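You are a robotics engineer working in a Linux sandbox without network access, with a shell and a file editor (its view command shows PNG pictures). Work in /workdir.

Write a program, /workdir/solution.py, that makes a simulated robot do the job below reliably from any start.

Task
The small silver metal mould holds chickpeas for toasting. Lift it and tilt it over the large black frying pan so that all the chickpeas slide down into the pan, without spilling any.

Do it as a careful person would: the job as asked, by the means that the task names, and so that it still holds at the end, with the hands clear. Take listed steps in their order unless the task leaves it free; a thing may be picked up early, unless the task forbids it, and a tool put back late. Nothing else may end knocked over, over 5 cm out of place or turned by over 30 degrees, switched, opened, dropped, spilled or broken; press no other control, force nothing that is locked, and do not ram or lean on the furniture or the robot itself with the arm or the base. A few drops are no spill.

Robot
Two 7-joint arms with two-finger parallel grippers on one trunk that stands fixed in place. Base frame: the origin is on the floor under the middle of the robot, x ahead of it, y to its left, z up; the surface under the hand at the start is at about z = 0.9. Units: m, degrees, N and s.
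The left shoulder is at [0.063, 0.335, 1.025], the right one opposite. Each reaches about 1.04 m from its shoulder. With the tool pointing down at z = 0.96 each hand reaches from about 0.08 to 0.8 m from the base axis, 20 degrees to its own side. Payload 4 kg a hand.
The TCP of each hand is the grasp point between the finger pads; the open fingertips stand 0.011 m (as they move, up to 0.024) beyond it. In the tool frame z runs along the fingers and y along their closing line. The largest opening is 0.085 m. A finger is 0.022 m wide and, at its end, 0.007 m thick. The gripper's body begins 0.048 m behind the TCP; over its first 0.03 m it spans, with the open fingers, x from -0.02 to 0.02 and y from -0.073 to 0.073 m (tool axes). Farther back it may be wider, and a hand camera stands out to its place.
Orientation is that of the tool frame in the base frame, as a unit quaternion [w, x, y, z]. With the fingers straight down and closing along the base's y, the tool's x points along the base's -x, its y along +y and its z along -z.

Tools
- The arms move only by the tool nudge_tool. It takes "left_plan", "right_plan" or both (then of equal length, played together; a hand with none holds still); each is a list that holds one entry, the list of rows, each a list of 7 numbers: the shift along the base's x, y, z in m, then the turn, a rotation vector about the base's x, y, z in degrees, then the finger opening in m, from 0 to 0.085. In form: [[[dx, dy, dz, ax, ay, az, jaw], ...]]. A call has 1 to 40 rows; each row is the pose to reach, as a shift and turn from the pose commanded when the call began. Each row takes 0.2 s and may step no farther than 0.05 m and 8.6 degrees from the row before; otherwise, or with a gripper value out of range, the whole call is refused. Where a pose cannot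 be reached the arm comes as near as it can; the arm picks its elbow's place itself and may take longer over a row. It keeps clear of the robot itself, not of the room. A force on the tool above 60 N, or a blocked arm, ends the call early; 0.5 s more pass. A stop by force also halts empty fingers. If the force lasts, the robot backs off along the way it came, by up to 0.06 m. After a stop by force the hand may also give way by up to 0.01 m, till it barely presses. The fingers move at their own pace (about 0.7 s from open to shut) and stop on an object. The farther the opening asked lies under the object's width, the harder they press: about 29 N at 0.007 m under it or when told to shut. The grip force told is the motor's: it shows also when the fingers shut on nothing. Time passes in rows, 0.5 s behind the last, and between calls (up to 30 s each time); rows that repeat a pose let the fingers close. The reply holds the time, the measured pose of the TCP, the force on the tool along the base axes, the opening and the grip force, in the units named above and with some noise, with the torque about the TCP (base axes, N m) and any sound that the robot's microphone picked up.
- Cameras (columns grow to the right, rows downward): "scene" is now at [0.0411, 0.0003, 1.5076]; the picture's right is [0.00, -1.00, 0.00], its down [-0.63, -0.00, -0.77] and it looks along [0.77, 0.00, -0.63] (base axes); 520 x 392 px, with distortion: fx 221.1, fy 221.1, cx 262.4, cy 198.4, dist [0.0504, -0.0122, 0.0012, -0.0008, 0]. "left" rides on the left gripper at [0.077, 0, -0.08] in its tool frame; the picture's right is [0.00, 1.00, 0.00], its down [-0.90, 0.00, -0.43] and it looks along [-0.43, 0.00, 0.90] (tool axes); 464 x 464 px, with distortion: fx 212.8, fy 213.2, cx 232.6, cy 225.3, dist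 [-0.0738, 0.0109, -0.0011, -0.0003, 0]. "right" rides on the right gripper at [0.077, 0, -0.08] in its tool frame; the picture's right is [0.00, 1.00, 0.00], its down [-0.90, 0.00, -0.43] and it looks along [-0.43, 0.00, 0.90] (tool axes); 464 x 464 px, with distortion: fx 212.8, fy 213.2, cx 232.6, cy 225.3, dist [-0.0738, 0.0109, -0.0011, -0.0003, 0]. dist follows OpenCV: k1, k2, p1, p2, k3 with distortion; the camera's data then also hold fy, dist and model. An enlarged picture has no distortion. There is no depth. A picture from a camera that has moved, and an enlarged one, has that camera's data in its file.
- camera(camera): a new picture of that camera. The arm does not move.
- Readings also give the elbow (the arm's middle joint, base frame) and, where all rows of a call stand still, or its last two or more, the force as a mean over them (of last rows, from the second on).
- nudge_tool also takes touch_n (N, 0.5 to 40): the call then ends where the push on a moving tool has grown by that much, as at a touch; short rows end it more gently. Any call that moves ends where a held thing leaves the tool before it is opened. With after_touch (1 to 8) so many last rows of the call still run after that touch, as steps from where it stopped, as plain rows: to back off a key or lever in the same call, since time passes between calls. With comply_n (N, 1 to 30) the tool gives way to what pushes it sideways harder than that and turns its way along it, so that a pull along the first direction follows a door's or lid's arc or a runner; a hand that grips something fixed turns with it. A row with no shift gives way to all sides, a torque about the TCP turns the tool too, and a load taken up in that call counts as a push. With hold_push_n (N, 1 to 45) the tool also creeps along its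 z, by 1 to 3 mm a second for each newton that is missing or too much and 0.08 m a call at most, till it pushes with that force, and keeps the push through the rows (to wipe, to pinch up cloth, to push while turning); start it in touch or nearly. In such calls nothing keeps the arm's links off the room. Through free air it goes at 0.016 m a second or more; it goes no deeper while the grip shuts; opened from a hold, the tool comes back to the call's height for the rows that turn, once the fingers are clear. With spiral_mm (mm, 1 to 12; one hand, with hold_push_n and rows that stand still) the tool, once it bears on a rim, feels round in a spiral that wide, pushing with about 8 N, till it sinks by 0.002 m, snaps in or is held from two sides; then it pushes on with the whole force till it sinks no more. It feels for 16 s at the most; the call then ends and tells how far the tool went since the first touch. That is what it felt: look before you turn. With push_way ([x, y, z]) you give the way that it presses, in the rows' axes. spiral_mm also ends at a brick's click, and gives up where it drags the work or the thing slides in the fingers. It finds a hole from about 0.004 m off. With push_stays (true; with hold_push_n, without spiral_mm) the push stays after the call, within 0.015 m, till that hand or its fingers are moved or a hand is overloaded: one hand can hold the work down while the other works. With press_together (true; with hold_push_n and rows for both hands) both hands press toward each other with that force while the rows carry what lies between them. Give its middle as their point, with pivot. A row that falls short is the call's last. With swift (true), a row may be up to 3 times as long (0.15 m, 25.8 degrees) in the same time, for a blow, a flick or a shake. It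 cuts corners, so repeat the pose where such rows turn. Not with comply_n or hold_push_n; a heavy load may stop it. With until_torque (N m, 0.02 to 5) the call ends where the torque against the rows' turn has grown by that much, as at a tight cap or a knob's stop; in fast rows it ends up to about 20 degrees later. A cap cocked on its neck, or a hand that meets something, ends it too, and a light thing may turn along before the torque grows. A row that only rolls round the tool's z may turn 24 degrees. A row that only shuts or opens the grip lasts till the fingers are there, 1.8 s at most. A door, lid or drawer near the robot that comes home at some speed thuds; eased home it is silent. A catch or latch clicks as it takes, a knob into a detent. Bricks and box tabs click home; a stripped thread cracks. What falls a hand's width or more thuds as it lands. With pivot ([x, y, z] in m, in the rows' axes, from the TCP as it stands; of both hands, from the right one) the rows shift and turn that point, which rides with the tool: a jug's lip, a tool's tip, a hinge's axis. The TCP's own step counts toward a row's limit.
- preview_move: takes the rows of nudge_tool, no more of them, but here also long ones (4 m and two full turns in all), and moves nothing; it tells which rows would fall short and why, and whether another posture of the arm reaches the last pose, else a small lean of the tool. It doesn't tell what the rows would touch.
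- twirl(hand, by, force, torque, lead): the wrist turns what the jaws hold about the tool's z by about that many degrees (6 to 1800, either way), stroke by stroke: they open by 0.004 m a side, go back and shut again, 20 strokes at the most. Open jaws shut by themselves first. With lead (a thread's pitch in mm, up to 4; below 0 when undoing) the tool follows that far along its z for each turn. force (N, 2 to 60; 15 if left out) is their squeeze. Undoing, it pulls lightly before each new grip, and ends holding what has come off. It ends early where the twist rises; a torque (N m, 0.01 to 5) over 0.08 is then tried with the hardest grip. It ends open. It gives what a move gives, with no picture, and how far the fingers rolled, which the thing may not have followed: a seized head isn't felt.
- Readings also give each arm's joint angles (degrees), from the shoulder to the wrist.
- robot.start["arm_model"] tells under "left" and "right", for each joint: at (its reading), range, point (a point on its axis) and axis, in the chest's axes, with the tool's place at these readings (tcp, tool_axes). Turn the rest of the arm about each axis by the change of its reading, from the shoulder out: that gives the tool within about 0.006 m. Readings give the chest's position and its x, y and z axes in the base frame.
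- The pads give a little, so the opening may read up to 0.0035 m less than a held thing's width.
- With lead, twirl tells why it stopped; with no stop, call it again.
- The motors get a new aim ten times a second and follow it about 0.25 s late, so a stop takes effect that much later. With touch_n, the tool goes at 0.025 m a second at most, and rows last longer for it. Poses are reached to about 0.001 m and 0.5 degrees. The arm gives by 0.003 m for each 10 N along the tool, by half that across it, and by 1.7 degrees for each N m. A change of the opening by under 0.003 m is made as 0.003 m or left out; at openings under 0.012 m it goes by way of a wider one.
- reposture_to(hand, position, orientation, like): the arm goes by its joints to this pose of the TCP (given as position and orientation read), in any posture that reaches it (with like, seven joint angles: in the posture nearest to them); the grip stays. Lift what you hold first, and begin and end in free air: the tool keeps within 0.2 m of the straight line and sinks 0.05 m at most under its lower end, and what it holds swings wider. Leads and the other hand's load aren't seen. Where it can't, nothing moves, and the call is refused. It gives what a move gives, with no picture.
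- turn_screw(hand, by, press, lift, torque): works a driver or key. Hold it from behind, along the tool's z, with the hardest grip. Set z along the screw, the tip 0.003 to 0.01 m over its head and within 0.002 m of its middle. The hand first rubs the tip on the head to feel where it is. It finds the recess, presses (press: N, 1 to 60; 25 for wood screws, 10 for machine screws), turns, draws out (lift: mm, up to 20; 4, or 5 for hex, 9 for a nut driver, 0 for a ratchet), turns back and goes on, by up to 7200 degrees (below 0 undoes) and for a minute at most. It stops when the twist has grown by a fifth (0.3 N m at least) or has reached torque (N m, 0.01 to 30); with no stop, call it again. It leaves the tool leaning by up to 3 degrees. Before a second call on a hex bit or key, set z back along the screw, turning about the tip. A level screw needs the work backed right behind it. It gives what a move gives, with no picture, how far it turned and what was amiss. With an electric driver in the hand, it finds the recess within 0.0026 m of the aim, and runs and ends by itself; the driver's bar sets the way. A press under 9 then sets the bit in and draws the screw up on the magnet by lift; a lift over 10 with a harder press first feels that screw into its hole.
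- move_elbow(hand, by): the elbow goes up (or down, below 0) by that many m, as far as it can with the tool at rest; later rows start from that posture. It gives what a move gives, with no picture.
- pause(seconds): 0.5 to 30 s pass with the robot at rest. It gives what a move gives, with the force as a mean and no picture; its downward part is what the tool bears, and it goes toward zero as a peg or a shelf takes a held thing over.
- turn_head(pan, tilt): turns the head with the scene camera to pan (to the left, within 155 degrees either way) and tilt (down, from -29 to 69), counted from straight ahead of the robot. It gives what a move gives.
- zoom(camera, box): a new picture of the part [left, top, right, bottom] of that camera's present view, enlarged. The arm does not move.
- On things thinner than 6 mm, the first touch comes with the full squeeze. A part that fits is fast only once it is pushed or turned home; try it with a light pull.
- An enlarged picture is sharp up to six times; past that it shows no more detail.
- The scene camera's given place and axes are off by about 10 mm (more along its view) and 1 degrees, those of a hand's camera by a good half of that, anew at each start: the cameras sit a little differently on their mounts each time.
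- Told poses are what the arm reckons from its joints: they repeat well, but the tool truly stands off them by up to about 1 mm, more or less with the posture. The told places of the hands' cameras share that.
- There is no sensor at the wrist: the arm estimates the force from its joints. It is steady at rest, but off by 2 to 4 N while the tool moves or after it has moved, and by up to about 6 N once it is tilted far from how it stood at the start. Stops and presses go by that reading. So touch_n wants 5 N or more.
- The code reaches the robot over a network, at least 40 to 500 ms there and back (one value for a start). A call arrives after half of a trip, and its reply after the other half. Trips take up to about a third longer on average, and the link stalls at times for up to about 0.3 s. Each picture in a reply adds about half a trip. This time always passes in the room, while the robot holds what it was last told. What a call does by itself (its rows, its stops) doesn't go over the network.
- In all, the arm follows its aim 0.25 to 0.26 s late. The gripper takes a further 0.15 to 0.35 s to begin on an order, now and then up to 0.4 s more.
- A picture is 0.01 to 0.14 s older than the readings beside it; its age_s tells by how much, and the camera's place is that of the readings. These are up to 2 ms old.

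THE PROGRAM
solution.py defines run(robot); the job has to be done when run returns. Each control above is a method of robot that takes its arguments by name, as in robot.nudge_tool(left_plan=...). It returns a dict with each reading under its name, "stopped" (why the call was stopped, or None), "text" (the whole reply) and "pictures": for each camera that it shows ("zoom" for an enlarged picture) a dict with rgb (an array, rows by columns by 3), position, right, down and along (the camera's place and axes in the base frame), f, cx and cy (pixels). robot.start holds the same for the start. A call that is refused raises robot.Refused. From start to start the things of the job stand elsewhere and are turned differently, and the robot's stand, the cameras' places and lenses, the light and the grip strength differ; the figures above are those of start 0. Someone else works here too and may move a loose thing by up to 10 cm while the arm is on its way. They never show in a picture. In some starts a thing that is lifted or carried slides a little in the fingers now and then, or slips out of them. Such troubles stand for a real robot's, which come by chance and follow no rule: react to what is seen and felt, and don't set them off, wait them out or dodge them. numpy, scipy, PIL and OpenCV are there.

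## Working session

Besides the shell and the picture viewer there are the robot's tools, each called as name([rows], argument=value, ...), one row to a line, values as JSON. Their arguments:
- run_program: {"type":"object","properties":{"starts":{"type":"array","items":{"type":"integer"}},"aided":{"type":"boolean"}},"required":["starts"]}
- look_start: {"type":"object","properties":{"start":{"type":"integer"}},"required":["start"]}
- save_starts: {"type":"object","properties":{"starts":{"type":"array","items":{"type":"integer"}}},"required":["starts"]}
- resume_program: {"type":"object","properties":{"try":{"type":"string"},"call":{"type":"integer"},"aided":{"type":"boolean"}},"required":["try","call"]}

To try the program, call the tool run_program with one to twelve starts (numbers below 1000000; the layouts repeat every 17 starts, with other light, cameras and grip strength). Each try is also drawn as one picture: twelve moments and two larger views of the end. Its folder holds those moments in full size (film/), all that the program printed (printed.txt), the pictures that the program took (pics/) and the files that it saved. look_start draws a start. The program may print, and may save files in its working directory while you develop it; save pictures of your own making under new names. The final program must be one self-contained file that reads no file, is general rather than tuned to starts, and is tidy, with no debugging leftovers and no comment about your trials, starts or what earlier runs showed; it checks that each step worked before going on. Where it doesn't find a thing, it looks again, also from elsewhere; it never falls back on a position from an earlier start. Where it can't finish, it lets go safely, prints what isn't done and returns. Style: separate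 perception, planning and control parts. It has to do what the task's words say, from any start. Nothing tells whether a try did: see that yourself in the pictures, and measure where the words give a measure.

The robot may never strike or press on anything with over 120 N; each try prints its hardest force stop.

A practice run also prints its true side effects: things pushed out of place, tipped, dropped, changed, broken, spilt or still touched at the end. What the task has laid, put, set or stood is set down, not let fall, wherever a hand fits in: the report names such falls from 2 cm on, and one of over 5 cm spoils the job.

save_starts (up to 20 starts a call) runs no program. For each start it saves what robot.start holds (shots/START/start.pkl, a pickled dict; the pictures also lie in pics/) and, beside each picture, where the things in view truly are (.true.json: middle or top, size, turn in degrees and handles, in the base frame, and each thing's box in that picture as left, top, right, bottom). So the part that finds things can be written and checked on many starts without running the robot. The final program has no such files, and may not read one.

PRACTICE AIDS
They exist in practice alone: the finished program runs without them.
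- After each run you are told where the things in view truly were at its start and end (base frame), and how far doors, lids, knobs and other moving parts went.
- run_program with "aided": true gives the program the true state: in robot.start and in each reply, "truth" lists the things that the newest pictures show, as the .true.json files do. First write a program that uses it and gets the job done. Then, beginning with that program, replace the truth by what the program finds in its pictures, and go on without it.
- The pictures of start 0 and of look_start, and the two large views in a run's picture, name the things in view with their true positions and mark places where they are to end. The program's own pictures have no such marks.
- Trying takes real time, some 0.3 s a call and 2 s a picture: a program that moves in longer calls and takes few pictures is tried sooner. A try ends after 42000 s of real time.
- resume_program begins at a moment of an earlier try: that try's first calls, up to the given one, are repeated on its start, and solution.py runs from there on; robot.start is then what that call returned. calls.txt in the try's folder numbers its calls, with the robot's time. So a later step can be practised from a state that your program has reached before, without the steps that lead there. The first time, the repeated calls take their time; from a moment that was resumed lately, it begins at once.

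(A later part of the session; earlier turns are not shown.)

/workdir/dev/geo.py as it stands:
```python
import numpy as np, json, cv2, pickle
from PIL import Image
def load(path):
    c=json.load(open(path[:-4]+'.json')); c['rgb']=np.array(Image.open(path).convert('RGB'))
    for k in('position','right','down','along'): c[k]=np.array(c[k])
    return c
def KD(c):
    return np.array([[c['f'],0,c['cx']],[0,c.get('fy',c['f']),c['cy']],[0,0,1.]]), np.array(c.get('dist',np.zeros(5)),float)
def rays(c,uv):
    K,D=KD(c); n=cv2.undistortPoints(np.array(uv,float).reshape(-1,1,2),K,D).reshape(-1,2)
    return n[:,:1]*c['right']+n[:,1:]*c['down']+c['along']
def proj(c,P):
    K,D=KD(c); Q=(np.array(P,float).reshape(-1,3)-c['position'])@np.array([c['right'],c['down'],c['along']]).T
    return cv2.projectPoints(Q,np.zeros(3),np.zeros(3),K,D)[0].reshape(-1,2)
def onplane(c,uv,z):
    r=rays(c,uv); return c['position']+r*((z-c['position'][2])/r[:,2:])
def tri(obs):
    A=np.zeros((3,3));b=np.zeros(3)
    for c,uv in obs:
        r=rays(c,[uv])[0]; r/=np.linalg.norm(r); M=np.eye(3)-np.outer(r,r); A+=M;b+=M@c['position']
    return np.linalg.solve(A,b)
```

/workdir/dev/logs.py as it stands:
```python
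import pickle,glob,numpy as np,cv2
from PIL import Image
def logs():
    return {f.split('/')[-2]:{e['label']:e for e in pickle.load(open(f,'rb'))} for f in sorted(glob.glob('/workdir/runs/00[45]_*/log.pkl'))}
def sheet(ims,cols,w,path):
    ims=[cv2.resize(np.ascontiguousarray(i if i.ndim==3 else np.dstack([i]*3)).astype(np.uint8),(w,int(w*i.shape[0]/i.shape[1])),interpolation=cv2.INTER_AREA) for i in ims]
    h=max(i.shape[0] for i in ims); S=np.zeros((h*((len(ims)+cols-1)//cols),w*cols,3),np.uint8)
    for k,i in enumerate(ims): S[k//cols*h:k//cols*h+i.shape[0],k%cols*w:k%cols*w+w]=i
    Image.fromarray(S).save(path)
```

```bash
cd /workdir && ls dev runs | head -80 && wc -l dev/v5.py && cat dev/v5.py
```

```text
dev:
base.py
collect1.py
collect2.py
ends.py
film.py
geo.py
griptest.py
griptest2.py
hl.sh
holdtest_tail.py
kin.py
log_tail.py
logs.py
perc.py
pourtest.py
replay.py
rows8.py
sheet.py
spread.py
t1.py
t2.py
t3.py
t4.py
t5.py
t6.py
t7.py
t8.py
t8b.py
t9.py
v1.py
v2.py
v3.py
v4.py
v5.py

runs:
002_start0
003_start0
004_start1
004_start10
004_start13
004_start14
004_start2
004_start3
004_start4
004_start5
004_start6
004_start7
004_start8
004_start9
005_start10
005_start15
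005_start2
005_start5
005_start6
005_start9
006_start0
006_start11
006_start2
006_start5
007_start0
007_start11
007_start2
007_start5
008_start11
008_start2
008_start5
009_start10
009_start9
010_start14
010_start2
010_start8
011_start8
012_start8
013_start8
014_start8
015_start17
015_start18
015_start19
765 dev/v5.py
"""Pours the chickpeas from the small metal mould into the frying pan.

The head camera finds the rims of mould and pan, and the left hand's camera measures them.
The left hand takes the mould from the side at its rim, rolls it over with its lip just inside
the pan, makes sure that it is empty and stands it back where it was.
Lengths are in metres and angles in degrees, in the base frame unless said otherwise.
"""
from collections import namedtuple

import cv2
import numpy as np
from scipy.ndimage import gaussian_filter1d
from scipy.optimize import least_squares
from scipy.spatial.transform import Rotation

Vessel = namedtuple("Vessel", "name radius height height_doubt thin_rim least_score")
Rim = namedtuple("Rim", "centre radius")
Pose = namedtuple("Pose", "position axes")

HAND = "left"
UP = np.array([0.0, 0.0, 1.0])
COUNTER_Z = 0.9
MOULD = Vessel("mould", radius=0.038, height=0.049, height_doubt=0.002, thin_rim=False, least_score=0.6)
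PAN = Vessel("pan", radius=0.148, height=0.057, height_doubt=0.008, thin_rim=True, least_score=0.3)
CHICKPEA_AREA = 1.5e-4


class Setback(Exception):
    """A step did not work; the job can be taken up again after a new look."""


class GiveUp(Exception):
    """The job cannot be finished."""


# ---------------------------------------------------------------------------- perception

HEAD_POSES = [(0, 42), (30, 42), (-30, 42), (0, 58), (0, 28)]
WORK_AREA_MIDDLE, WORK_AREA_REACH = (0.65, 0.05), (0.4, 0.65)
MOUNT_DOUBT = np.array([0.005] * 3 + [0.009] * 3)


class View:
    """A picture with its camera; mount is the camera's shift and turn (rad) from its told place."""

    def __init__(self, picture, mount=(0.0,) * 6):
        self.rgb = np.asarray(picture["rgb"], np.float32)
        self.position = np.array(picture["position"], float)
        self.axes = np.array([picture["right"], picture["down"], picture["along"]], float)
        self.focal = np.array([picture["f"], picture.get("fy", picture["f"])], float)
        self.middle = np.array([picture["cx"], picture["cy"]], float)
        self.distortion = picture.get("dist", (0.0,) * 5)
        self.size = np.array(self.rgb.shape[1::-1])
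        self.mount = np.array(mount)

    def placement(self, mount):
        return self.position + mount[:3] @ self.axes, Rotation.from_rotvec(mount[3:]).as_matrix() @ self.axes

    def sight_lines(self, points):
        position, axes = self.placement(self.mount)
        return (points - position) @ axes.T

    def project(self, points):
        """The pixels of the points, and whether each lies in the picture."""
        local = self.sight_lines(points)
        x, y = np.moveaxis(np.clip(local[..., :2] / np.maximum(local[..., 2:], 1e-3), -1.6, 1.6), -1, 0)
        k1, k2, p1, p2, k3 = self.distortion
        r2 = x * x + y * y
        gain = 1 + r2 * (k1 + r2 * (k2 + r2 * k3))
        bent = np.stack([x * gain + 2 * p1 * x * y + p2 * (r2 + 2 * x * x),
                         y * gain + 2 * p2 * x * y + p1 * (r2 + 2 * y * y)], -1)
        pixels = bent * self.focal + self.middle
        seen = (local[..., 2] > 0.02) & (r2 < 2.5) & np.all((pixels > 1) & (pixels < self.size - 2), -1)
        return pixels.astype(np.float32), seen

    def sample(self, points):
        pixels, seen = self.project(points)
        return cv2.remap(self.rgb, pixels, None, cv2.INTER_LINEAR, borderMode=cv2.BORDER_REPLICATE), seen

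    def pixel_size(self, point):
        return np.linalg.norm(point - self.position) / self.focal[0]


def level_distance(a, b):
    return np.linalg.norm((a - b)[..., :2], axis=-1)


def level_grid(centre, reach, step):
    ticks = [np.arange(-int(r / step), int(r / step) + 1) * step for r in np.broadcast_to(reach, 2)]
    x, y = np.meshgrid(*ticks, indexing="ij")
    return centre + np.dstack([x, y, np.zeros_like(x)])


def brightness(rgb):
    return np.log(rgb.mean(-1) + 12)


def yellowness(rgb):
    return np.log(rgb[..., :2].mean(-1) + 10) - np.log(rgb[..., 2] + 10)


def colour_cast(view):
    """The yellowness of what is grey or white, as most of a kitchen is."""
    rgb = cv2.GaussianBlur(view.rgb, (0, 0), 2)[::4, ::4]
    grey = rgb.mean(-1)
    usable = (grey >= np.median(grey)) & (rgb.max(-1) < 245)
    return np.median(yellowness(rgb)[usable]) if usable.any() else 0.0


def find_rims(view, vessel, around, reach, count=1):
    """The best (score, rim) matches within reach of a point, seen on the level plane through it.

    The score is the share of the circle along which an edge runs.
    """
    step = max(vessel.radius / 45, 0.6 * view.pixel_size(around))
    grid = level_grid(around, np.add(reach, 1.2 * vessel.radius), step)
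    rgb, seen = view.sample(grid)
    grey = cv2.GaussianBlur(brightness(rgb), (0, 0), 0.8)
    slope = (cv2.Sobel(grey, -1, 0, 1) + 1j * cv2.Sobel(grey, -1, 1, 0)) / 8 * seen
    edges = slope ** 2 / (np.abs(slope) ** 2 + 0.02 ** 2)
    ticks = np.arange(-int(1.2 * vessel.radius / step), int(1.2 * vessel.radius / step) + 1)
    offsets = ticks[:, None] + 1j * ticks
    radii = vessel.radius * np.linspace(0.91, 1.09, 7)
    scores = []
    for radius in radii:
        band = np.exp(-0.5 * (np.abs(offsets) - radius / step) ** 2)
        ring = band / band.sum() * np.exp(2j * np.angle(offsets))
        scores.append(sum(cv2.filter2D(np.float32(part(edges)), -1, np.float32(part(ring)),
                                       borderType=cv2.BORDER_CONSTANT) for part in (np.real, np.imag)))
    score, size = np.max(scores, 0), np.argmax(scores, 0)
    score[np.any(np.abs(grid - around)[..., :2] > reach, -1)] = -1
    matches = []
    for _ in range(count):
        best = np.unravel_index(np.argmax(score), score.shape)
        matches.append((float(score[best]), Rim(grid[best], radii[size[best]])))
        score[level_distance(grid, grid[best]) < vessel.radius] = -1
    return matches


def find_rim(view, vessel, around, reach):
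    """The vessel's rim near a point, or None."""
    score, rim = find_rims(view, vessel, around, reach)[0]
    return rim if score >= vessel.least_score else None


def trace_rim(view, vessel, rim):
    """Sight lines, in the camera's axes, to the points of the edge that runs along a rough rim."""
    pixel = view.pixel_size(rim.centre)
    angles = np.linspace(0, 2 * np.pi, 240, endpoint=False)
    spokes = np.column_stack([np.cos(angles), np.sin(angles), np.zeros_like(angles)])
    radii = rim.radius + np.linspace(-1, 1, 41) * max(3 * pixel, 0.06 * vessel.radius)
    points = rim.centre + spokes[:, None] * radii[:, None]
    rgb, seen = view.sample(points)
    grey = gaussian_filter1d(brightness(rgb), 1, axis=0, mode="wrap")
    blur = 0.6 * pixel / (radii[1] - radii[0])
    if vessel.thin_rim:
        strength = -gaussian_filter1d(grey, blur, order=2, mode="nearest") * blur ** 2
    else:
        strength = np.abs(gaussian_filter1d(grey, blur, order=1, mode="nearest")) * blur
    peak = strength.argmax(1)
    keep = seen.all(1) & (peak > 2) & (peak < len(radii) - 3) & (strength.max(1) > 0.02)
    return view.sight_lines(points[keep, peak[keep]])


def fit_rim(vessel, sightings, mount, calibrate):
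    """Fits one level circle to the rims in (view, rough rim) pairs from the hand's camera.

    With calibrate, the camera's mounting error is fitted too. Gives the rim, that error and the
    share of the edge points that agree with the fit.
    """
    traces = [(view, trace_rim(view, vessel, rim), view.pixel_size(rim.centre)) for view, rim in sightings]
    usual = np.array([COUNTER_Z + vessel.height, vessel.radius])
    doubt = np.array([vessel.height_doubt, 0.02 * vessel.radius])

    def misses_px(x):
        misses = []
        for view, lines, pixel in traces:
            position, axes = view.placement(x[4:] if calibrate else mount)
            rays = lines @ axes
            hits = position + rays * ((x[2] - position[2]) / rays[:, 2:])
            misses.append((level_distance(hits, x[:3]) - x[3]) / pixel)
        return np.concatenate(misses)

    def residuals(x):
        miss = misses_px(x)
        priors = [(x[2:4] - usual) / doubt] + ([x[4:] / MOUNT_DOUBT] if calibrate else [])
        return np.concatenate([0.3 * miss / (1 + miss ** 2) ** 0.35, *priors])

    rough = sightings[-1][1]
    x = least_squares(residuals, np.r_[rough.centre, rough.radius, mount if calibrate else []], x_scale=0.001).x
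    misses = misses_px(x)
    return Rim(x[:3], x[3]), (x[4:] if calibrate else mount), np.sum(np.abs(misses) < 1.5) / max(len(misses), 60)


def chickpeas_within(view, rim):
    """The area of cream colour that is seen through a rim, counted in chickpeas."""
    step = rim.radius / 50
    grid = level_grid(rim.centre, rim.radius, step)
    rgb, seen = view.sample(grid)
    cream = yellowness(cv2.GaussianBlur(rgb, (0, 0), 2)) - colour_cast(view) > 0.065
    inside = seen & (level_distance(grid, rim.centre) < 0.9 * rim.radius)
    return np.sum(cream & inside) * step ** 2 / CHICKPEA_AREA


def is_dark_within(view, rim):
    rgb, _ = view.sample(level_grid(rim.centre, 0.6 * rim.radius, rim.radius / 20))
    return np.median(rgb) < 0.6 * np.percentile(view.rgb, 95)


def new_chickpeas(before, after, pan):
    """Cream patches that have turned up between two like pictures, in chickpeas: in the pan, outside it."""
    step = 0.002
    grid = level_grid(pan.centre, 2.2 * pan.radius, step)
    old, new = (cv2.GaussianBlur(view.sample(grid)[0], (0, 0), 1) for view in (before, after))
    seen = before.project(grid)[1] & after.project(grid)[1]
    gain = brightness(new) - cv2.dilate(brightness(old), np.ones((3, 3)))
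    fresh = seen & (gain - np.median(gain[seen]) > 0.5) & (yellowness(new) - colour_cast(after) > 0.04)
    fresh = cv2.morphologyEx(fresh.astype(np.uint8), cv2.MORPH_OPEN, np.ones((3, 3))) > 0
    inside = level_distance(grid, pan.centre) < pan.radius
    return [np.sum(fresh & part) * step ** 2 / CHICKPEA_AREA for part in (inside, ~inside)]


class Eyes:
    """Takes the pictures, and keeps what is known of the hand camera's mounting error."""

    def __init__(self, robot):
        self.robot = robot
        self.mount = np.zeros(6)
        self.head = None

    def hand_view(self):
        return View(self.robot.camera(camera=HAND)["pictures"][HAND], self.mount)

    def scene_view(self, head):
        if head != self.head:
            self.robot.turn_head(pan=head[0], tilt=head[1])
            self.head = head
        return View(self.robot.camera(camera="scene")["pictures"]["scene"])

    def enlarged(self, scene, rim):
        """A close view of a rim and its surroundings in the present scene view."""
        half_width = np.clip(2.4 * rim.radius / scene.pixel_size(rim.centre), 45, 150)
        half = half_width * scene.size / scene.size[0]
        middle = np.clip(scene.project(rim.centre)[0], half, scene.size - half)
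        box = [int(edge) for edge in (*(middle - half), *(middle + half))]
        return View(self.robot.zoom(camera="scene", box=box)["pictures"]["zoom"])

    def search(self, vessel, looks_right):
        """Looks over the counter for a vessel, with the head turned one way after another."""
        middle = np.array([*WORK_AREA_MIDDLE, COUNTER_Z + vessel.height])
        for head in HEAD_POSES:
            scene = self.scene_view(head)
            for _, candidate in find_rims(scene, vessel, middle, WORK_AREA_REACH, count=3):
                close = self.enlarged(scene, candidate)
                rim = find_rim(close, vessel, candidate.centre, vessel.radius / 2)
                if rim and looks_right(close, rim):
                    return rim, close
        raise GiveUp(f"the {vessel.name} is not to be seen standing on the counter")

    def measure(self, vessel, sightings, calibrate=False):
        rim, mount, agreement = fit_rim(vessel, sightings, self.mount, calibrate)
        if agreement < 0.6 or np.any(np.abs(mount) > 4 * MOUNT_DOUBT):
            raise Setback(f"the pictures of the {vessel.name} do not agree")
        self.mount = mount
        return rim


# ------------------------------------------------------------------------------ planning

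WRIST_BEHIND_TCP = 0.31
WRIST_NEAREST, WRIST_FARTHEST = 0.29, 0.716
# Joint angles of a posture that leaves the last joint room to roll the mould over.
READY_JOINTS = [-42.0, 4.0, 0.0, 116.0, 111.0, -76.0, -63.0]
GRASP_PITCH = 15
GRASP_UNDER_RIM, GRASP_PAST_MIDDLE = 0.019, 0.002
# The mould is six-sided; these are its widths where the pads meet it.
ACROSS_FLATS, ACROSS_CORNERS = 0.064, 0.0728
STAND_OFF = 0.075
CARRY_Z = COUNTER_Z + 0.19
# Balls (middle in the tool frame, radius) round the camera, knuckles and fingertips, and the held mould's rim.
HAND_PARTS = [((0.085, 0, -0.096), 0.027), ((0, 0.062, -0.054), 0.009), ((0, -0.062, -0.054), 0.009),
              ((0, 0.036, 0.003), 0.013), ((0, -0.036, 0.003), 0.013), ((0.02, 0, -0.003), MOULD.radius)]
PAN_DEPTH, PAN_FLOOR_RADIUS = 0.048, 0.118
CLEAR_OF_PAN_WALL, CLEAR_OF_PAN_FLOOR = 0.006, 0.026


def level_way(heading):
    return np.array([np.cos(np.radians(heading)), np.sin(np.radians(heading)), 0.0])


def bearing(origin, point):
    return np.degrees(np.arctan2(point[1] - origin[1], point[0] - origin[0]))


def at_height(point, z):
    return np.array([point[0], point[1], z])


def tool_axes(heading, pitch, roll=0.0):
    """Fingers along the heading and pitched down by so much; with no roll the camera is on top."""
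    level = np.column_stack([UP, level_way(-90), level_way(0)])
    return Rotation.from_euler("ZYX", [heading, pitch, roll], degrees=True).as_matrix() @ level


def wrist_distance(shoulder, pose):
    return np.linalg.norm(pose.position - WRIST_BEHIND_TCP * pose.axes[:, 2] - shoulder)


def between(a, b, share):
    turn = Rotation.from_matrix(b.axes @ a.axes.T).as_rotvec()
    return Pose(a.position + share * (b.position - a.position),
                Rotation.from_rotvec(share * turn).as_matrix() @ a.axes)


def difference(a, b):
    """The shift and the turn (a rotation vector) that lead from one pose to another."""
    return b.position - a.position, Rotation.from_matrix(b.axes @ a.axes.T).as_rotvec(degrees=True)


def straight_path(start, goals, step, turn):
    """Poses along straight lines through the goals, at most step and turn apart."""
< truncated lines 404-505 >
...n_in, pitch or self.pitch, roll)
        for_base = self.spot[2] + np.interp(roll, [38, self.BRINK_ROLL], [0.075, 0.014])
        return Pose(at_height(self.spot, max(for_base, lowest_over_pan(self.pan, self.spot, axes))), axes)

    def lowering(self):
        """The way down into the pan, to the tilt at which the chickpeas still just stay in."""
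        return [self.rolled(roll) for roll in np.linspace(38, self.BRINK_ROLL, 8)]

    def tipping(self):
        """One brisk turn, in which the chickpeas slide out together instead of falling on one another."""
        return [self.rolled(roll) for roll in np.linspace(self.BRINK_ROLL, self.POURING_ROLL, 4)[1:]]

    def righting(self):
        """The way back to upright, well above the chickpeas that now lie in the pan."""
        poses = [self.rolled(roll) for roll in (self.POURING_ROLL, self.BRINK_ROLL, 38)]
        return [Pose(self.leaning().position, pose.axes) for pose in poses] + [self.leaning(), self.upright()]

    def shaking_out(self):
        """A steeper tilt with short jogs along the mould's axis, for chickpeas that cling."""
        steep = self.rolled(self.POURING_ROLL + 4, min(self.pitch, 22))
        return [steep] + [Pose(steep.position - 0.008 * steep.axes[:, 0], steep.axes), steep] * 4


# ------------------------------------------------------------------------------- control

JAW_OPEN, JAW_LOOSE, JAW_CARRYING, JAW_POURING = 0.085, 0.062, 0.054, 0.044
MOST_ROWS = 40


class Arm:
    """Moves one arm along paths of poses, and watches that it gets there and keeps its hold."""

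    def __init__(self, robot, side):
        self.robot, self.side = robot, side
        chest = np.array(robot.start["chest position"])
        self.shoulder = chest + np.array(robot.start["arm_model"][side]["point"][1]) @ robot.start["chest axes"]
        self.reading = robot.start
        self.aim = self.pose
        self.jaw = JAW_OPEN
        self.holding = False

    @property
    def pose(self):
        w, x, y, z = self.reading[f"{self.side}_orientation"]
        return Pose(np.array(self.reading[f"{self.side}_position"]), Rotation.from_quat([x, y, z, w]).as_matrix())

    @property
    def gap(self):
        return self.reading[f"{self.side}_finger_gap"]

    @property
    def joints(self):
        return list(self.reading[f"{self.side}_joint angles"])

    def is_at(self, pose):
        shift, turn = difference(self.pose, pose)
        return np.linalg.norm(shift) < 0.005 and np.linalg.norm(turn) < 3

    def follow(self, path, **options):
        """Plays the path, one pose a row. Tells whether a touch or a force ended it early."""
        for first in range(0, len(path), MOST_ROWS):
            part = path[first:first + MOST_ROWS]
            rows = [[*map(float, np.concatenate(difference(self.aim, pose))), self.jaw] for pose in part]
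            self.reading = self.robot.nudge_tool(**{f"{self.side}_plan": [rows]}, **options)
            stopped, arrived = bool(self.reading["stopped"]), self.is_at(part[-1])
            self.aim = part[-1] if arrived and not stopped else self.pose
            if stopped:
                return True
            if not arrived:
                raise Setback(f"the {self.side} arm falls short of its pose")
        return False

    def move(self, *goals, step=0.03, turn=5.0, **options):
        if self.follow(straight_path(self.aim, goals, step, turn), **options):
            raise Setback(f"the {self.side} arm was stopped: {self.reading['stopped']}")

    def feel_towards(self, goal, force):
        """Creeps towards the goal, and tells whether it has touched something on the way."""
        return self.follow(straight_path(self.aim, [goal], 0.003, 2.0), touch_n=force)

    def rise(self, z):
        if self.aim.position[2] < z:
            self.move(Pose(at_height(self.aim.position, z), self.aim.axes), step=0.02)

    def reposture(self, pose, joints):
        x, y, z, w = map(float, Rotation.from_matrix(pose.axes).as_quat())
        self.reading = self.robot.reposture_to(hand=self.side, position=pose.position.tolist(),
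                                               orientation=[w, x, y, z], like=joints)
        self.aim = self.pose
        if not self.is_at(pose):
            raise Setback(f"the {self.side} arm did not take up its posture")

    def set_jaw(self, opening):
        self.jaw = opening
        self.follow([self.aim] * 3)

    def check_hold(self):
        self.holding = self.gap > self.jaw + 0.0015
        if not self.holding:
            raise Setback("the mould is not between the fingers")

    def pinch(self, opening):
        self.set_jaw(opening)
        self.check_hold()

    def keep_hold(self):
        """Lets an upright mould that has crept up between the fingers sink back, and grips it anew."""
        if self.gap < JAW_LOOSE - 0.0015:
            print("The mould has slid in the fingers; seating it again.")
            self.set_jaw(JAW_LOOSE)
            self.pinch(JAW_CARRYING)

    def carry(self, *goals, **limits):
        """Moves the upright mould, and sees to the hold after each leg."""
        for goal in goals:
            try:
                self.move(goal, **limits)
            finally:
                self.keep_hold()

    def release(self):
        self.jaw, self.holding = JAW_OPEN, False
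        for _ in range(3):
            self.follow([self.aim] * 2)
            if self.gap > JAW_OPEN - 0.002:
                return
        raise Setback("the fingers do not open")


class Job:
    """The steps of the job, each with its check, and what is known so far."""

    ATTEMPTS = 8

    def __init__(self, robot):
        self.eyes = Eyes(robot)
        self.arm, self.idle_arm = Arm(robot, HAND), Arm(robot, "right")
        self.parking = None
        self.mould = None
        self.pan = None
        self.pan_before = None
        self.home = None
        self.heading = None
        self.emptied = False
        self.stood_back = False

    def carry_out(self):
        self.clear_the_view()
        self.pan, self.pan_before = self.eyes.search(PAN, is_dark_within)
        for _ in range(self.ATTEMPTS):
            try:
                self.go_on()
                return
            except Setback as setback:
                print(f"Setback: {setback}.")
                self.back_off()
        raise GiveUp("there were too many setbacks")

    def go_on(self):
        """Does the steps that are still to do."""
        if not self.arm.holding:
            self.pick_up()
        if not self.emptied:
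            self.pour()
        self.stand_back()

    def back_off(self):
        """Brings the hand straight up into free air; an empty hand opens first."""
        try:
            if not self.arm.holding:
                self.arm.release()
                self.arm.rise(self.arm.aim.position[2] + 0.02)
            self.arm.rise(CARRY_Z)
        except Setback as setback:
            print(f"Setback while backing off: {setback}.")

    def clear_the_view(self):
        for arm, heading in ((self.idle_arm, -45), (self.arm, 45)):
            arm.move(*swing_aside(arm.aim, arm.shoulder, heading), step=0.045, turn=8)
        self.parking = self.arm.aim, self.arm.joints

    def is_the_mould(self, view, rim):
        return self.emptied or chickpeas_within(view, rim) > 1

    def search_for_mould(self):
        """Finds the mould with the head camera, with the arm out of the way."""
        ready = ready_pose(self.arm.shoulder)
        if not self.arm.is_at(self.parking[0]):
            self.arm.move(ready)
            self.arm.reposture(*self.parking)
        self.mould, _ = self.eyes.search(MOULD, self.is_the_mould)
        self.arm.reposture(ready, READY_JOINTS)

    def sight_mould(self, tolerance):
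        """A view of the mould and its rim in it; it has to be where it is expected."""
        view, expected = self.eyes.hand_view(), self.mould.centre
        rim = find_rim(view, MOULD, expected, 0.14)
        self.mould = rim if rim and self.is_the_mould(view, rim) else None
        if self.mould is None:
            raise Setback("the hand's camera does not see the mould")
        if level_distance(rim.centre, expected) > tolerance:
            raise Setback("the mould is not where it was expected")
        return view, rim

    def reach_round_mould(self):
        """Measures the mould ever more closely while the open fingers come to lie either side of it."""
        if self.mould is None:
            self.search_for_mould()
        self.heading = grasp_heading(self.arm.shoulder, self.mould.centre)
        sightings = []
        for pose, tolerance in zip(mould_viewing_poses(self.mould.centre, self.heading), (0.06, 0.025)):
            self.arm.move(pose, turn=7)
            sightings.append(self.sight_mould(tolerance))
        self.mould = self.eyes.measure(MOULD, sightings, calibrate=True)
        for up, options in ((0.08, {"turn": 7}), (0.0, {"step": 0.01, "touch_n": 12})):
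            self.arm.move(grasp_pose(self.mould.centre, self.heading, STAND_OFF, up), **options)
            sightings.append(self.sight_mould(0.008))
            self.mould = self.eyes.measure(MOULD, sightings, calibrate=True)
        self.arm.move(grasp_pose(self.mould.centre, self.heading), step=0.01)
        height = self.mould.centre[2]
        self.mould = self.eyes.measure(MOULD, [self.sight_mould(0.007)])
        self.mould = self.mould._replace(centre=at_height(self.mould.centre, height))

    def take_hold(self):
        """Pinches the mould under its rim, and turns round it till the pads lie on two of its flats."""
        pinches = []
        for tries_left in range(5, -1, -1):
            self.arm.move(grasp_pose(self.mould.centre, self.heading), step=0.005, turn=4)
            self.arm.pinch(JAW_CARRYING)
            print(f"The fingers span {1000 * self.arm.gap:.1f} mm of the mould.")
            if self.arm.gap < ACROSS_FLATS + 0.0012 or not tries_left:
                return
            pinches.append((self.heading, self.arm.gap))
            self.arm.release()
            self.heading = heading_for_flats(pinches)

    def pick_up(self):
        self.reach_round_mould()
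        self.take_hold()
        if self.home is None:
            self.home = self.mould.centre
        self.arm.move(grasp_pose(self.mould.centre, self.heading, up=0.02), step=0.01)
        self.arm.carry(carrying_pose(self.arm.shoulder, self.mould.centre), step=0.02)
        self.look_into_held_mould()

    def look_into_held_mould(self):
        """How many chickpeas' worth of cream colour the upright mould in the hand shows."""
        view = self.eyes.hand_view()
        score, rim = find_rims(view, MOULD, self.arm.pose.position + GRASP_UNDER_RIM * UP, 0.03)[0]
        if score < 0.25:
            raise Setback("the mould is not seen upright between the fingers")
        return chickpeas_within(view, rim)

    def sight_pan(self, reach):
        view = self.eyes.hand_view()
        rim = find_rim(view, PAN, self.pan.centre, reach)
        if rim is None:
            raise Setback("the hand's camera does not see the pan where it was expected")
        self.pan = rim
        return view, rim

    def bring_over_pan(self):
        """Finds the pan anew, and measures it on the way to it and again from just above it."""
        self.pan, _ = self.eyes.search(PAN, is_dark_within)
        self.arm.carry(PourPlan(self.arm.shoulder, self.pan).viewing_pose(), turn=4)
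        sightings = [self.sight_pan(0.05)]
        plan = PourPlan(self.arm.shoulder, self.pan)
        self.arm.carry(plan.upright(), step=0.025)
        self.arm.move(plan.leaning(), turn=5)
        sightings.append(self.sight_pan(0.03))
        self.pan = self.eyes.measure(PAN, sightings)
        return PourPlan(self.arm.shoulder, self.pan)

    def pour(self):
        plan = self.bring_over_pan()
        for shake in (False, True, True):
            self.arm.pinch(JAW_POURING)
            self.arm.move(*plan.lowering(), step=0.01, turn=5.5, touch_n=15)
            self.arm.move(*plan.tipping(), *plan.tipping()[-1:] * 5, turn=25, swift=True)
            if shake:
                self.arm.move(*plan.shaking_out(), step=0.01, turn=4)
            self.arm.check_hold()
            self.arm.move(*plan.righting(), step=0.015, turn=8)
            self.arm.check_hold()
            self.arm.keep_hold()
            self.arm.pinch(JAW_CARRYING)
            if self.look_into_held_mould() < 0.2:
                self.emptied = True
                self.arm.carry(plan.viewing_pose())
                return
            print("Some chickpeas are still in the mould.")
            self.arm.move(plan.leaning())
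        raise GiveUp("some chickpeas do not leave the mould")

    def stand_back(self):
        """Stands the mould on the place that it came from, lets go and sees that it stands."""
        self.arm.rise(CARRY_Z)
        self.heading = grasp_heading(self.arm.shoulder, self.home)
        self.arm.carry(carrying_pose(self.arm.shoulder, self.home), turn=4)
        self.arm.carry(grasp_pose(self.home, self.heading, up=0.025), step=0.02)
        for _ in range(3):
            self.arm.feel_towards(grasp_pose(self.home, self.heading, up=-0.01), force=6)
            if self.arm.pose.position[2] < self.home[2] - GRASP_UNDER_RIM + 0.006:
                break
        self.arm.release()
        self.mould = Rim(self.home, MOULD.radius)
        self.arm.move(grasp_pose(self.home, self.heading, back=0.03, up=0.085), step=0.015)
        self.sight_mould(0.04)
        self.stood_back = True
        self.arm.rise(CARRY_Z)

    def withdraw(self):
        """Leaves the mould standing if it is still held, and takes the hand away."""
        if self.arm.holding:
            self.stand_back()
        self.back_off()
        if self.parking and not self.arm.is_at(self.parking[0]):
            self.arm.move(ready_pose(self.arm.shoulder))

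    def report(self):
        if not self.emptied:
            print("Not done: the chickpeas have not all been poured.")
        if self.home is not None and not self.stood_back:
            print("Not done: the mould has not been seen standing in its place again.")
        if self.emptied:
            pan, view = self.eyes.search(PAN, is_dark_within)
            inside, outside = new_chickpeas(self.pan_before, view, pan)
            print(f"debug {inside:.1f} {outside:.2f}")
            if inside < 1:
                print("Not done: no chickpeas are seen in the pan.")
            elif outside > 0.4:
                print("The chickpeas are poured, but some seem to lie outside the pan.")
            else:
                print("The mould is empty and the chickpeas lie in the pan.")


def run(robot):
    job = Job(robot)
    for part in (job.carry_out, job.withdraw, job.report):
        try:
            part()
        except (GiveUp, Setback, robot.Refused) as trouble:
            print(f"Could not go on: {trouble}.")
```

```bash
cd /workdir && sed -n 285,410p dev/v5.py; cat dev/log_tail.py; cat dev/hl.sh
```

```text
def level_way(heading):
    return np.array([np.cos(np.radians(heading)), np.sin(np.radians(heading)), 0.0])


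def bearing(origin, point):
    return np.degrees(np.arctan2(point[1] - origin[1], point[0] - origin[0]))


def at_height(point, z):
    return np.array([point[0], point[1], z])


def tool_axes(heading, pitch, roll=0.0):
    """Fingers along the heading and pitched down by so much; with no roll the camera is on top."""
    level = np.column_stack([UP, level_way(-90), level_way(0)])
    return Rotation.from_euler("ZYX", [heading, pitch, roll], degrees=True).as_matrix() @ level


def wrist_distance(shoulder, pose):
    return np.linalg.norm(pose.position - WRIST_BEHIND_TCP * pose.axes[:, 2] - shoulder)


def between(a, b, share):
    turn = Rotation.from_matrix(b.axes @ a.axes.T).as_rotvec()
    return Pose(a.position + share * (b.position - a.position),
                Rotation.from_rotvec(share * turn).as_matrix() @ a.axes)


def difference(a, b):
    """The shift and the turn (a rotation vector) that lead from one pose to another."""
    return b.position - a.position, Rotation.from_matrix(b.axes @ a.axes.T).as_rotvec(degrees=True)


def straight_path(start, goals, step, turn):
    """Poses along straight lines through the goals, at most step and turn apart."""
    path = []
    for goal in goals:
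        shift, rotation = difference(start, goal)
        count = int(max(1, np.ceil(np.linalg.norm(shift) / step), np.ceil(np.linalg.norm(rotation) / turn)))
        path += [between(start, goal, k / count) for k in range(1, count + 1)]
        start = goal
    return path


def swing_aside(pose, shoulder, heading):
    """A path that turns the whole arm about its shoulder till the hand stands at that heading."""
    turns = Rotation.from_rotvec(np.outer(np.linspace(0, heading - bearing(shoulder, pose.position), 17)[1:], UP),
                                 degrees=True).as_matrix()
    return [Pose(shoulder + turn @ (pose.position - shoulder), turn @ pose.axes) for turn in turns]


def ready_pose(shoulder):
    return Pose(shoulder + [0.42, 0, 0.13], tool_axes(-45, 25))


def grasp_pose(centre, heading, back=0.0, up=0.0):
    position = centre + (GRASP_PAST_MIDDLE - back) * level_way(heading) + (up - GRASP_UNDER_RIM) * UP
    return Pose(position, tool_axes(heading, GRASP_PITCH))


def grasp_heading(shoulder, centre):
    """A heading for the grasp, from which the hand can still turn well to either side."""
    heading = bearing(shoulder, centre) - 10
    for _ in range(100):
        if wrist_distance(shoulder, grasp_pose(centre, heading)) > WRIST_NEAREST:
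            break
        heading -= 1
    return heading - 20


def carrying_pose(shoulder, centre):
    return Pose(at_height(centre, CARRY_Z), tool_axes(grasp_heading(shoulder, centre), GRASP_PITCH))


def mould_viewing_poses(centre, heading):
    """Two views with the hand rolled either way, which shows up the camera's mounting error."""
    poses = [tool_axes(heading - 12 * side, 48, 45 * side) for side in (1, -1)]
    return [Pose(centre - 0.13 * axes[:, 2] + 0.01 * UP, axes) for axes in poses]


def heading_for_flats(pinches):
    """The heading at which the pads lie on two flats, as best fits the (heading, gap) pinches so far."""
    headings, gaps = np.transpose(pinches)
    options = headings[0] + np.arange(-36, 24, 0.5)
    off_corner = (headings - options[:, None]) % 60 - 30
    misfit = (ACROSS_CORNERS * np.cos(np.radians(off_corner)) - gaps) ** 2
    return options[np.argmin(misfit @ 3.0 ** np.arange(len(gaps)))]


def lowest_over_pan(pan, point, axes):
    """The lowest height of the TCP above the point at which hand and mould keep clear of pan and chickpeas."""
    heights = []
    for middle, radius in HAND_PARTS:
        offset = axes @ middle
        outermost = level_distance(point + offset, pan.centre) + radius
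        below = np.interp(outermost, [PAN_FLOOR_RADIUS, pan.radius], [CLEAR_OF_PAN_FLOOR - PAN_DEPTH, CLEAR_OF_PAN_WALL])
        heights.append(pan.centre[2] + below + radius - offset[2])
    return max(heights)


class PourPlan:
    """Poses for pouring into a pan by rolling the hand to the right, as low as the hand allows.

    The hand comes straight from the shoulder, so that the wrist passes its stretched posture
    without having to spin; only then does it turn a little, to keep its camera over the pan.
    """

    TURN_IN = 7
    LEANING_ROLL, BRINK_ROLL, POURING_ROLL = 30, 73, 142

    def __init__(self, shoulder, pan):
        self.pan = pan
        ahead = bearing(shoulder, pan.centre) - self.TURN_IN
        beside = pan.centre + 0.23 * pan.radius * level_way(ahead - 90)
        # A steep hand can go lowest; pouring nearer to the robot leaves the reach for it.
        choices = [(0.04, pitch) for pitch in range(40, 33, -1)]
        choices += [(back, 34) for back in np.linspace(0.04, 0.3, 12)]
        choices += [(0.3, pitch) for pitch in range(33, 14, -1)] + [(0.4, 15), (0.5, 15)]
        for back, self.pitch in choices:
            self.spot = beside - back * pan.radius * level_way(ahead)
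            self.heading = bearing(shoulder, self.spot)
            if wrist_distance(shoulder, self.leaning()) < WRIST_FARTHEST:
                return
        raise GiveUp("the pan is out of reach")


_follow=Arm.follow; _out=open('out.txt','w')
def _logged(self,path,**o):
    try: return _follow(self,path,**o)
    finally:
        t=[t for t in self.reading.get('truth',[]) if t['name']=='flan mould']; P=self.pose
        v=(P.axes.T@(np.array(t[0]['centre'])-P.position)*1000).round() if t else None
        _out.write(f"{self.reading['time_s']:.1f} {self.side[0]} p{(P.position*1000).round()} up{np.degrees(np.arccos(P.axes[2,0])):.0f} jaw{self.jaw*1000:.1f} gap{self.gap*1000:.1f} F{self.reading[self.side+'_gripper_force']:.0f} m{v} t{t[0]['tilt'] if t else None} y{(np.degrees(np.arctan2(P.axes[1,2],P.axes[0,2]))-t[0]['yaw']+30)%60-30 if t else 0:.0f} {self.reading['stopped'] or ''}\n"); _out.flush()
Arm.follow=_logged
#!/bin/bash
# usage: hl.sh run start...
r=$1; shift
for s in "$@"; do echo "== $s"; grep -v 'jaw85' /workdir/runs/${r}_start$s/out.txt | sed -E 's/ l p\[[ ]*([-0-9]+)\.[ ]*([-0-9]+)\.[ ]*([-0-9]+)\.\]/ z\3/; s/jaw([0-9]+)\.[0-9] gap/j\1 g/; s/ F[0-9]+//; s/stopped in row ([0-9]+).*/STOP\1/; s/\.\s+/,/g; s/\.\]/]/; s/^([0-9]+)\.[0-9]/\1/; s/ up/ u/' | cut -c1-60 | tr '\n' '|' | sed 's/  */ /g; s/ |/|/g'; echo; done
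```

```bash
cd /workdir && ls runs/024_start36 runs/024_start36/pics | head -120; cat runs/024_start36/printed.txt | head -50; cat dev/spread.py
```

```text
runs/024_start36:
calls.txt
film
film.png
out.txt
pics
printed.txt
solution.py

runs/024_start36/pics:
000_left.json
000_left.png
000_right.json
000_right.png
000_scene.json
000_scene.png
005_scene.json
005_scene.png
006_zoom.json
006_zoom.png
007_scene.json
007_scene.png
008_zoom.json
008_zoom.png
012_left.json
012_left.png
015_left.json
015_left.png
017_left.json
017_left.png
020_left.json
020_left.png
022_left.json
022_left.png
028_left.json
028_left.png
029_scene.json
029_scene.png
030_zoom.json
030_zoom.png
039_left.json
039_left.png
047_scene.json
047_scene.png
048_zoom.json
048_zoom.png
052_left.json
052_left.png
055_left.json
055_left.png
057_left.json
057_left.png
060_left.json
060_left.png
068_scene.json
068_scene.png
069_zoom.json
069_zoom.png
073_left.json
073_left.png
075_left.json
075_left.png
078_left.json
078_left.png
080_left.json
080_left.png
088_scene.json
088_scene.png
089_zoom.json
089_zoom.png
093_left.json
093_left.png
095_left.json
095_left.png
098_left.json
098_left.png
100_left.json
100_left.png
107_scene.json
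107_scene.png
108_zoom.json
108_zoom.png
112_left.json
112_left.png
114_left.json
114_left.png
116_left.json
116_left.png
119_left.json
119_left.png
126_scene.json
126_scene.png
127_zoom.json
127_zoom.png
130_left.json
130_left.png
133_left.json
133_left.png
135_left.json
135_left.png
137_left.json
137_left.png
144_scene.json
144_scene.png
145_zoom.json
145_zoom.png
148_left.json
148_left.png
151_left.json
151_left.png
153_left.json
153_left.png
155_left.json
155_left.png
The fingers span 63.9 mm of the mould.
The mould has slid in the fingers; seating it again.
Setback: the mould is not between the fingers.
Setback: the hand's camera does not see the mould.
Setback: the hand's camera does not see the mould.
Setback: the hand's camera does not see the mould.
Setback: the hand's camera does not see the mould.
Setback: the hand's camera does not see the mould.
Setback: the hand's camera does not see the mould.
Setback: the hand's camera does not see the mould.
Could not go on: there were too many setbacks.
Not done: the chickpeas have not all been poured.
Not done: the mould has not been seen standing in its place again.
import sys,glob,json,re,numpy as np,cv2
sys.path.insert(0,'/workdir'); sys.path.insert(0,'/workdir/dev'); sys.dont_write_bytecode=True
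import v1 as S
from geo import load
from logs import sheet
ims=[];st=[]
for d in sorted(sys.argv[1:],key=lambda d:(d.split('_start')[0],int(d.split('_start')[1]))):
    best=None
    for f in sorted(glob.glob(d+'/pics/*_zoom.png'))[::-1][:1]:
        v=S.View(load(f)); ray=v.axes[2]+((v.size/2-v.middle)/v.focal)@v.axes[:2]; c=v.position+ray*(.957-v.position[2])/ray[2]
        best=v,S.find_rims(v,S.PAN,c,.1)[0][1]
    v,pan=best; c=S.at_height(pan.centre,.917); step=.001
    g=S.level_grid(c,.2,step); rgb,seen=v.sample(g); b=cv2.GaussianBlur(rgb,(0,0),2)
    r=S.level_distance(g,c); br=S.brightness(b); y=S.yellowness(b)-S.colour_cast(v)
    m=(br>np.median(br[r<.1])+.45)&(y>.04)&(r<.13)
    m=cv2.morphologyEx(m.astype(np.uint8),cv2.MORPH_OPEN,np.ones((7,7)))>0
    P=(g[m]-c)[:,:2]
    if len(P):
        mid=np.median(P,0); dd=np.linalg.norm(P-mid,axis=1)
        0 and print(d,'n%.1f mid %s max %.0f far %.1f'%(m.sum()/330,(mid*1000).round(),np.sort(dd)[-min(60,len(dd))]*1000,(dd>.06).sum()/300)); st.append((np.sort(dd)[-min(60,len(dd))],(dd>.06).sum()/300))
    im=(255*(v.rgb/255.)**.75).astype(np.uint8).copy(); cv2.putText(im,d.split('start')[-1],(8,32),0,1.1,(255,0,0),2); ims.append(im)
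0 and print('mean max %.0f mm, far %.2f'%(np.mean(st,0)[0]*1000,np.mean(st,0)[1]))
sheet(ims,4,400,'/tmp/a.png')
```

```bash
cd /workdir && sed -n 410,432p dev/v5.py; cd dev && python spread.py ../runs/024_start* && cp /tmp/a.png /tmp/b.png; python - <<'E'
import cv2,numpy as np
d='/workdir/runs/024_start36/pics/'
ims=[cv2.resize(cv2.imread(d+n),(400,400)) for n in ['048_zoom.png','052_left.png','055_left.png','057_left.png','060_left.png','039_left.png']]
cv2.imwrite('/tmp/c.png',np.vstack([np.hstack(ims[:3]),np.hstack(ims[3:])]))
E
```

```text
        raise GiveUp("the pan is out of reach")

    def viewing_pose(self):
        return Pose(self.spot - 0.22 * level_way(self.heading) + 0.155 * UP, tool_axes(self.heading, GRASP_PITCH))

    def upright(self):
        return Pose(self.spot + 0.1 * UP, tool_axes(self.heading, GRASP_PITCH))

    def leaning(self):
        return Pose(self.spot + 0.085 * UP, tool_axes(self.heading, self.pitch, self.LEANING_ROLL))

    def rolled(self, roll, pitch=None):
        turn_in = np.interp(roll, [38, self.BRINK_ROLL], [0, self.TURN_IN])
        axes = tool_axes(self.heading - turn_in, pitch or self.pitch, roll)
        for_base = self.spot[2] + np.interp(roll, [38, self.BRINK_ROLL], [0.075, 0.014])
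        return Pose(at_height(self.spot, max(for_base, lowest_over_pan(self.pan, self.spot, axes))), axes)

    def lowering(self):
        """The way down into the pan, to the tilt at which the chickpeas still just stay in."""
        return [self.rolled(roll) for roll in np.linspace(38, self.BRINK_ROLL, 8)]

    def tipping(self):
        """One brisk turn, in which the chickpeas slide out together instead of falling on one another."""
```

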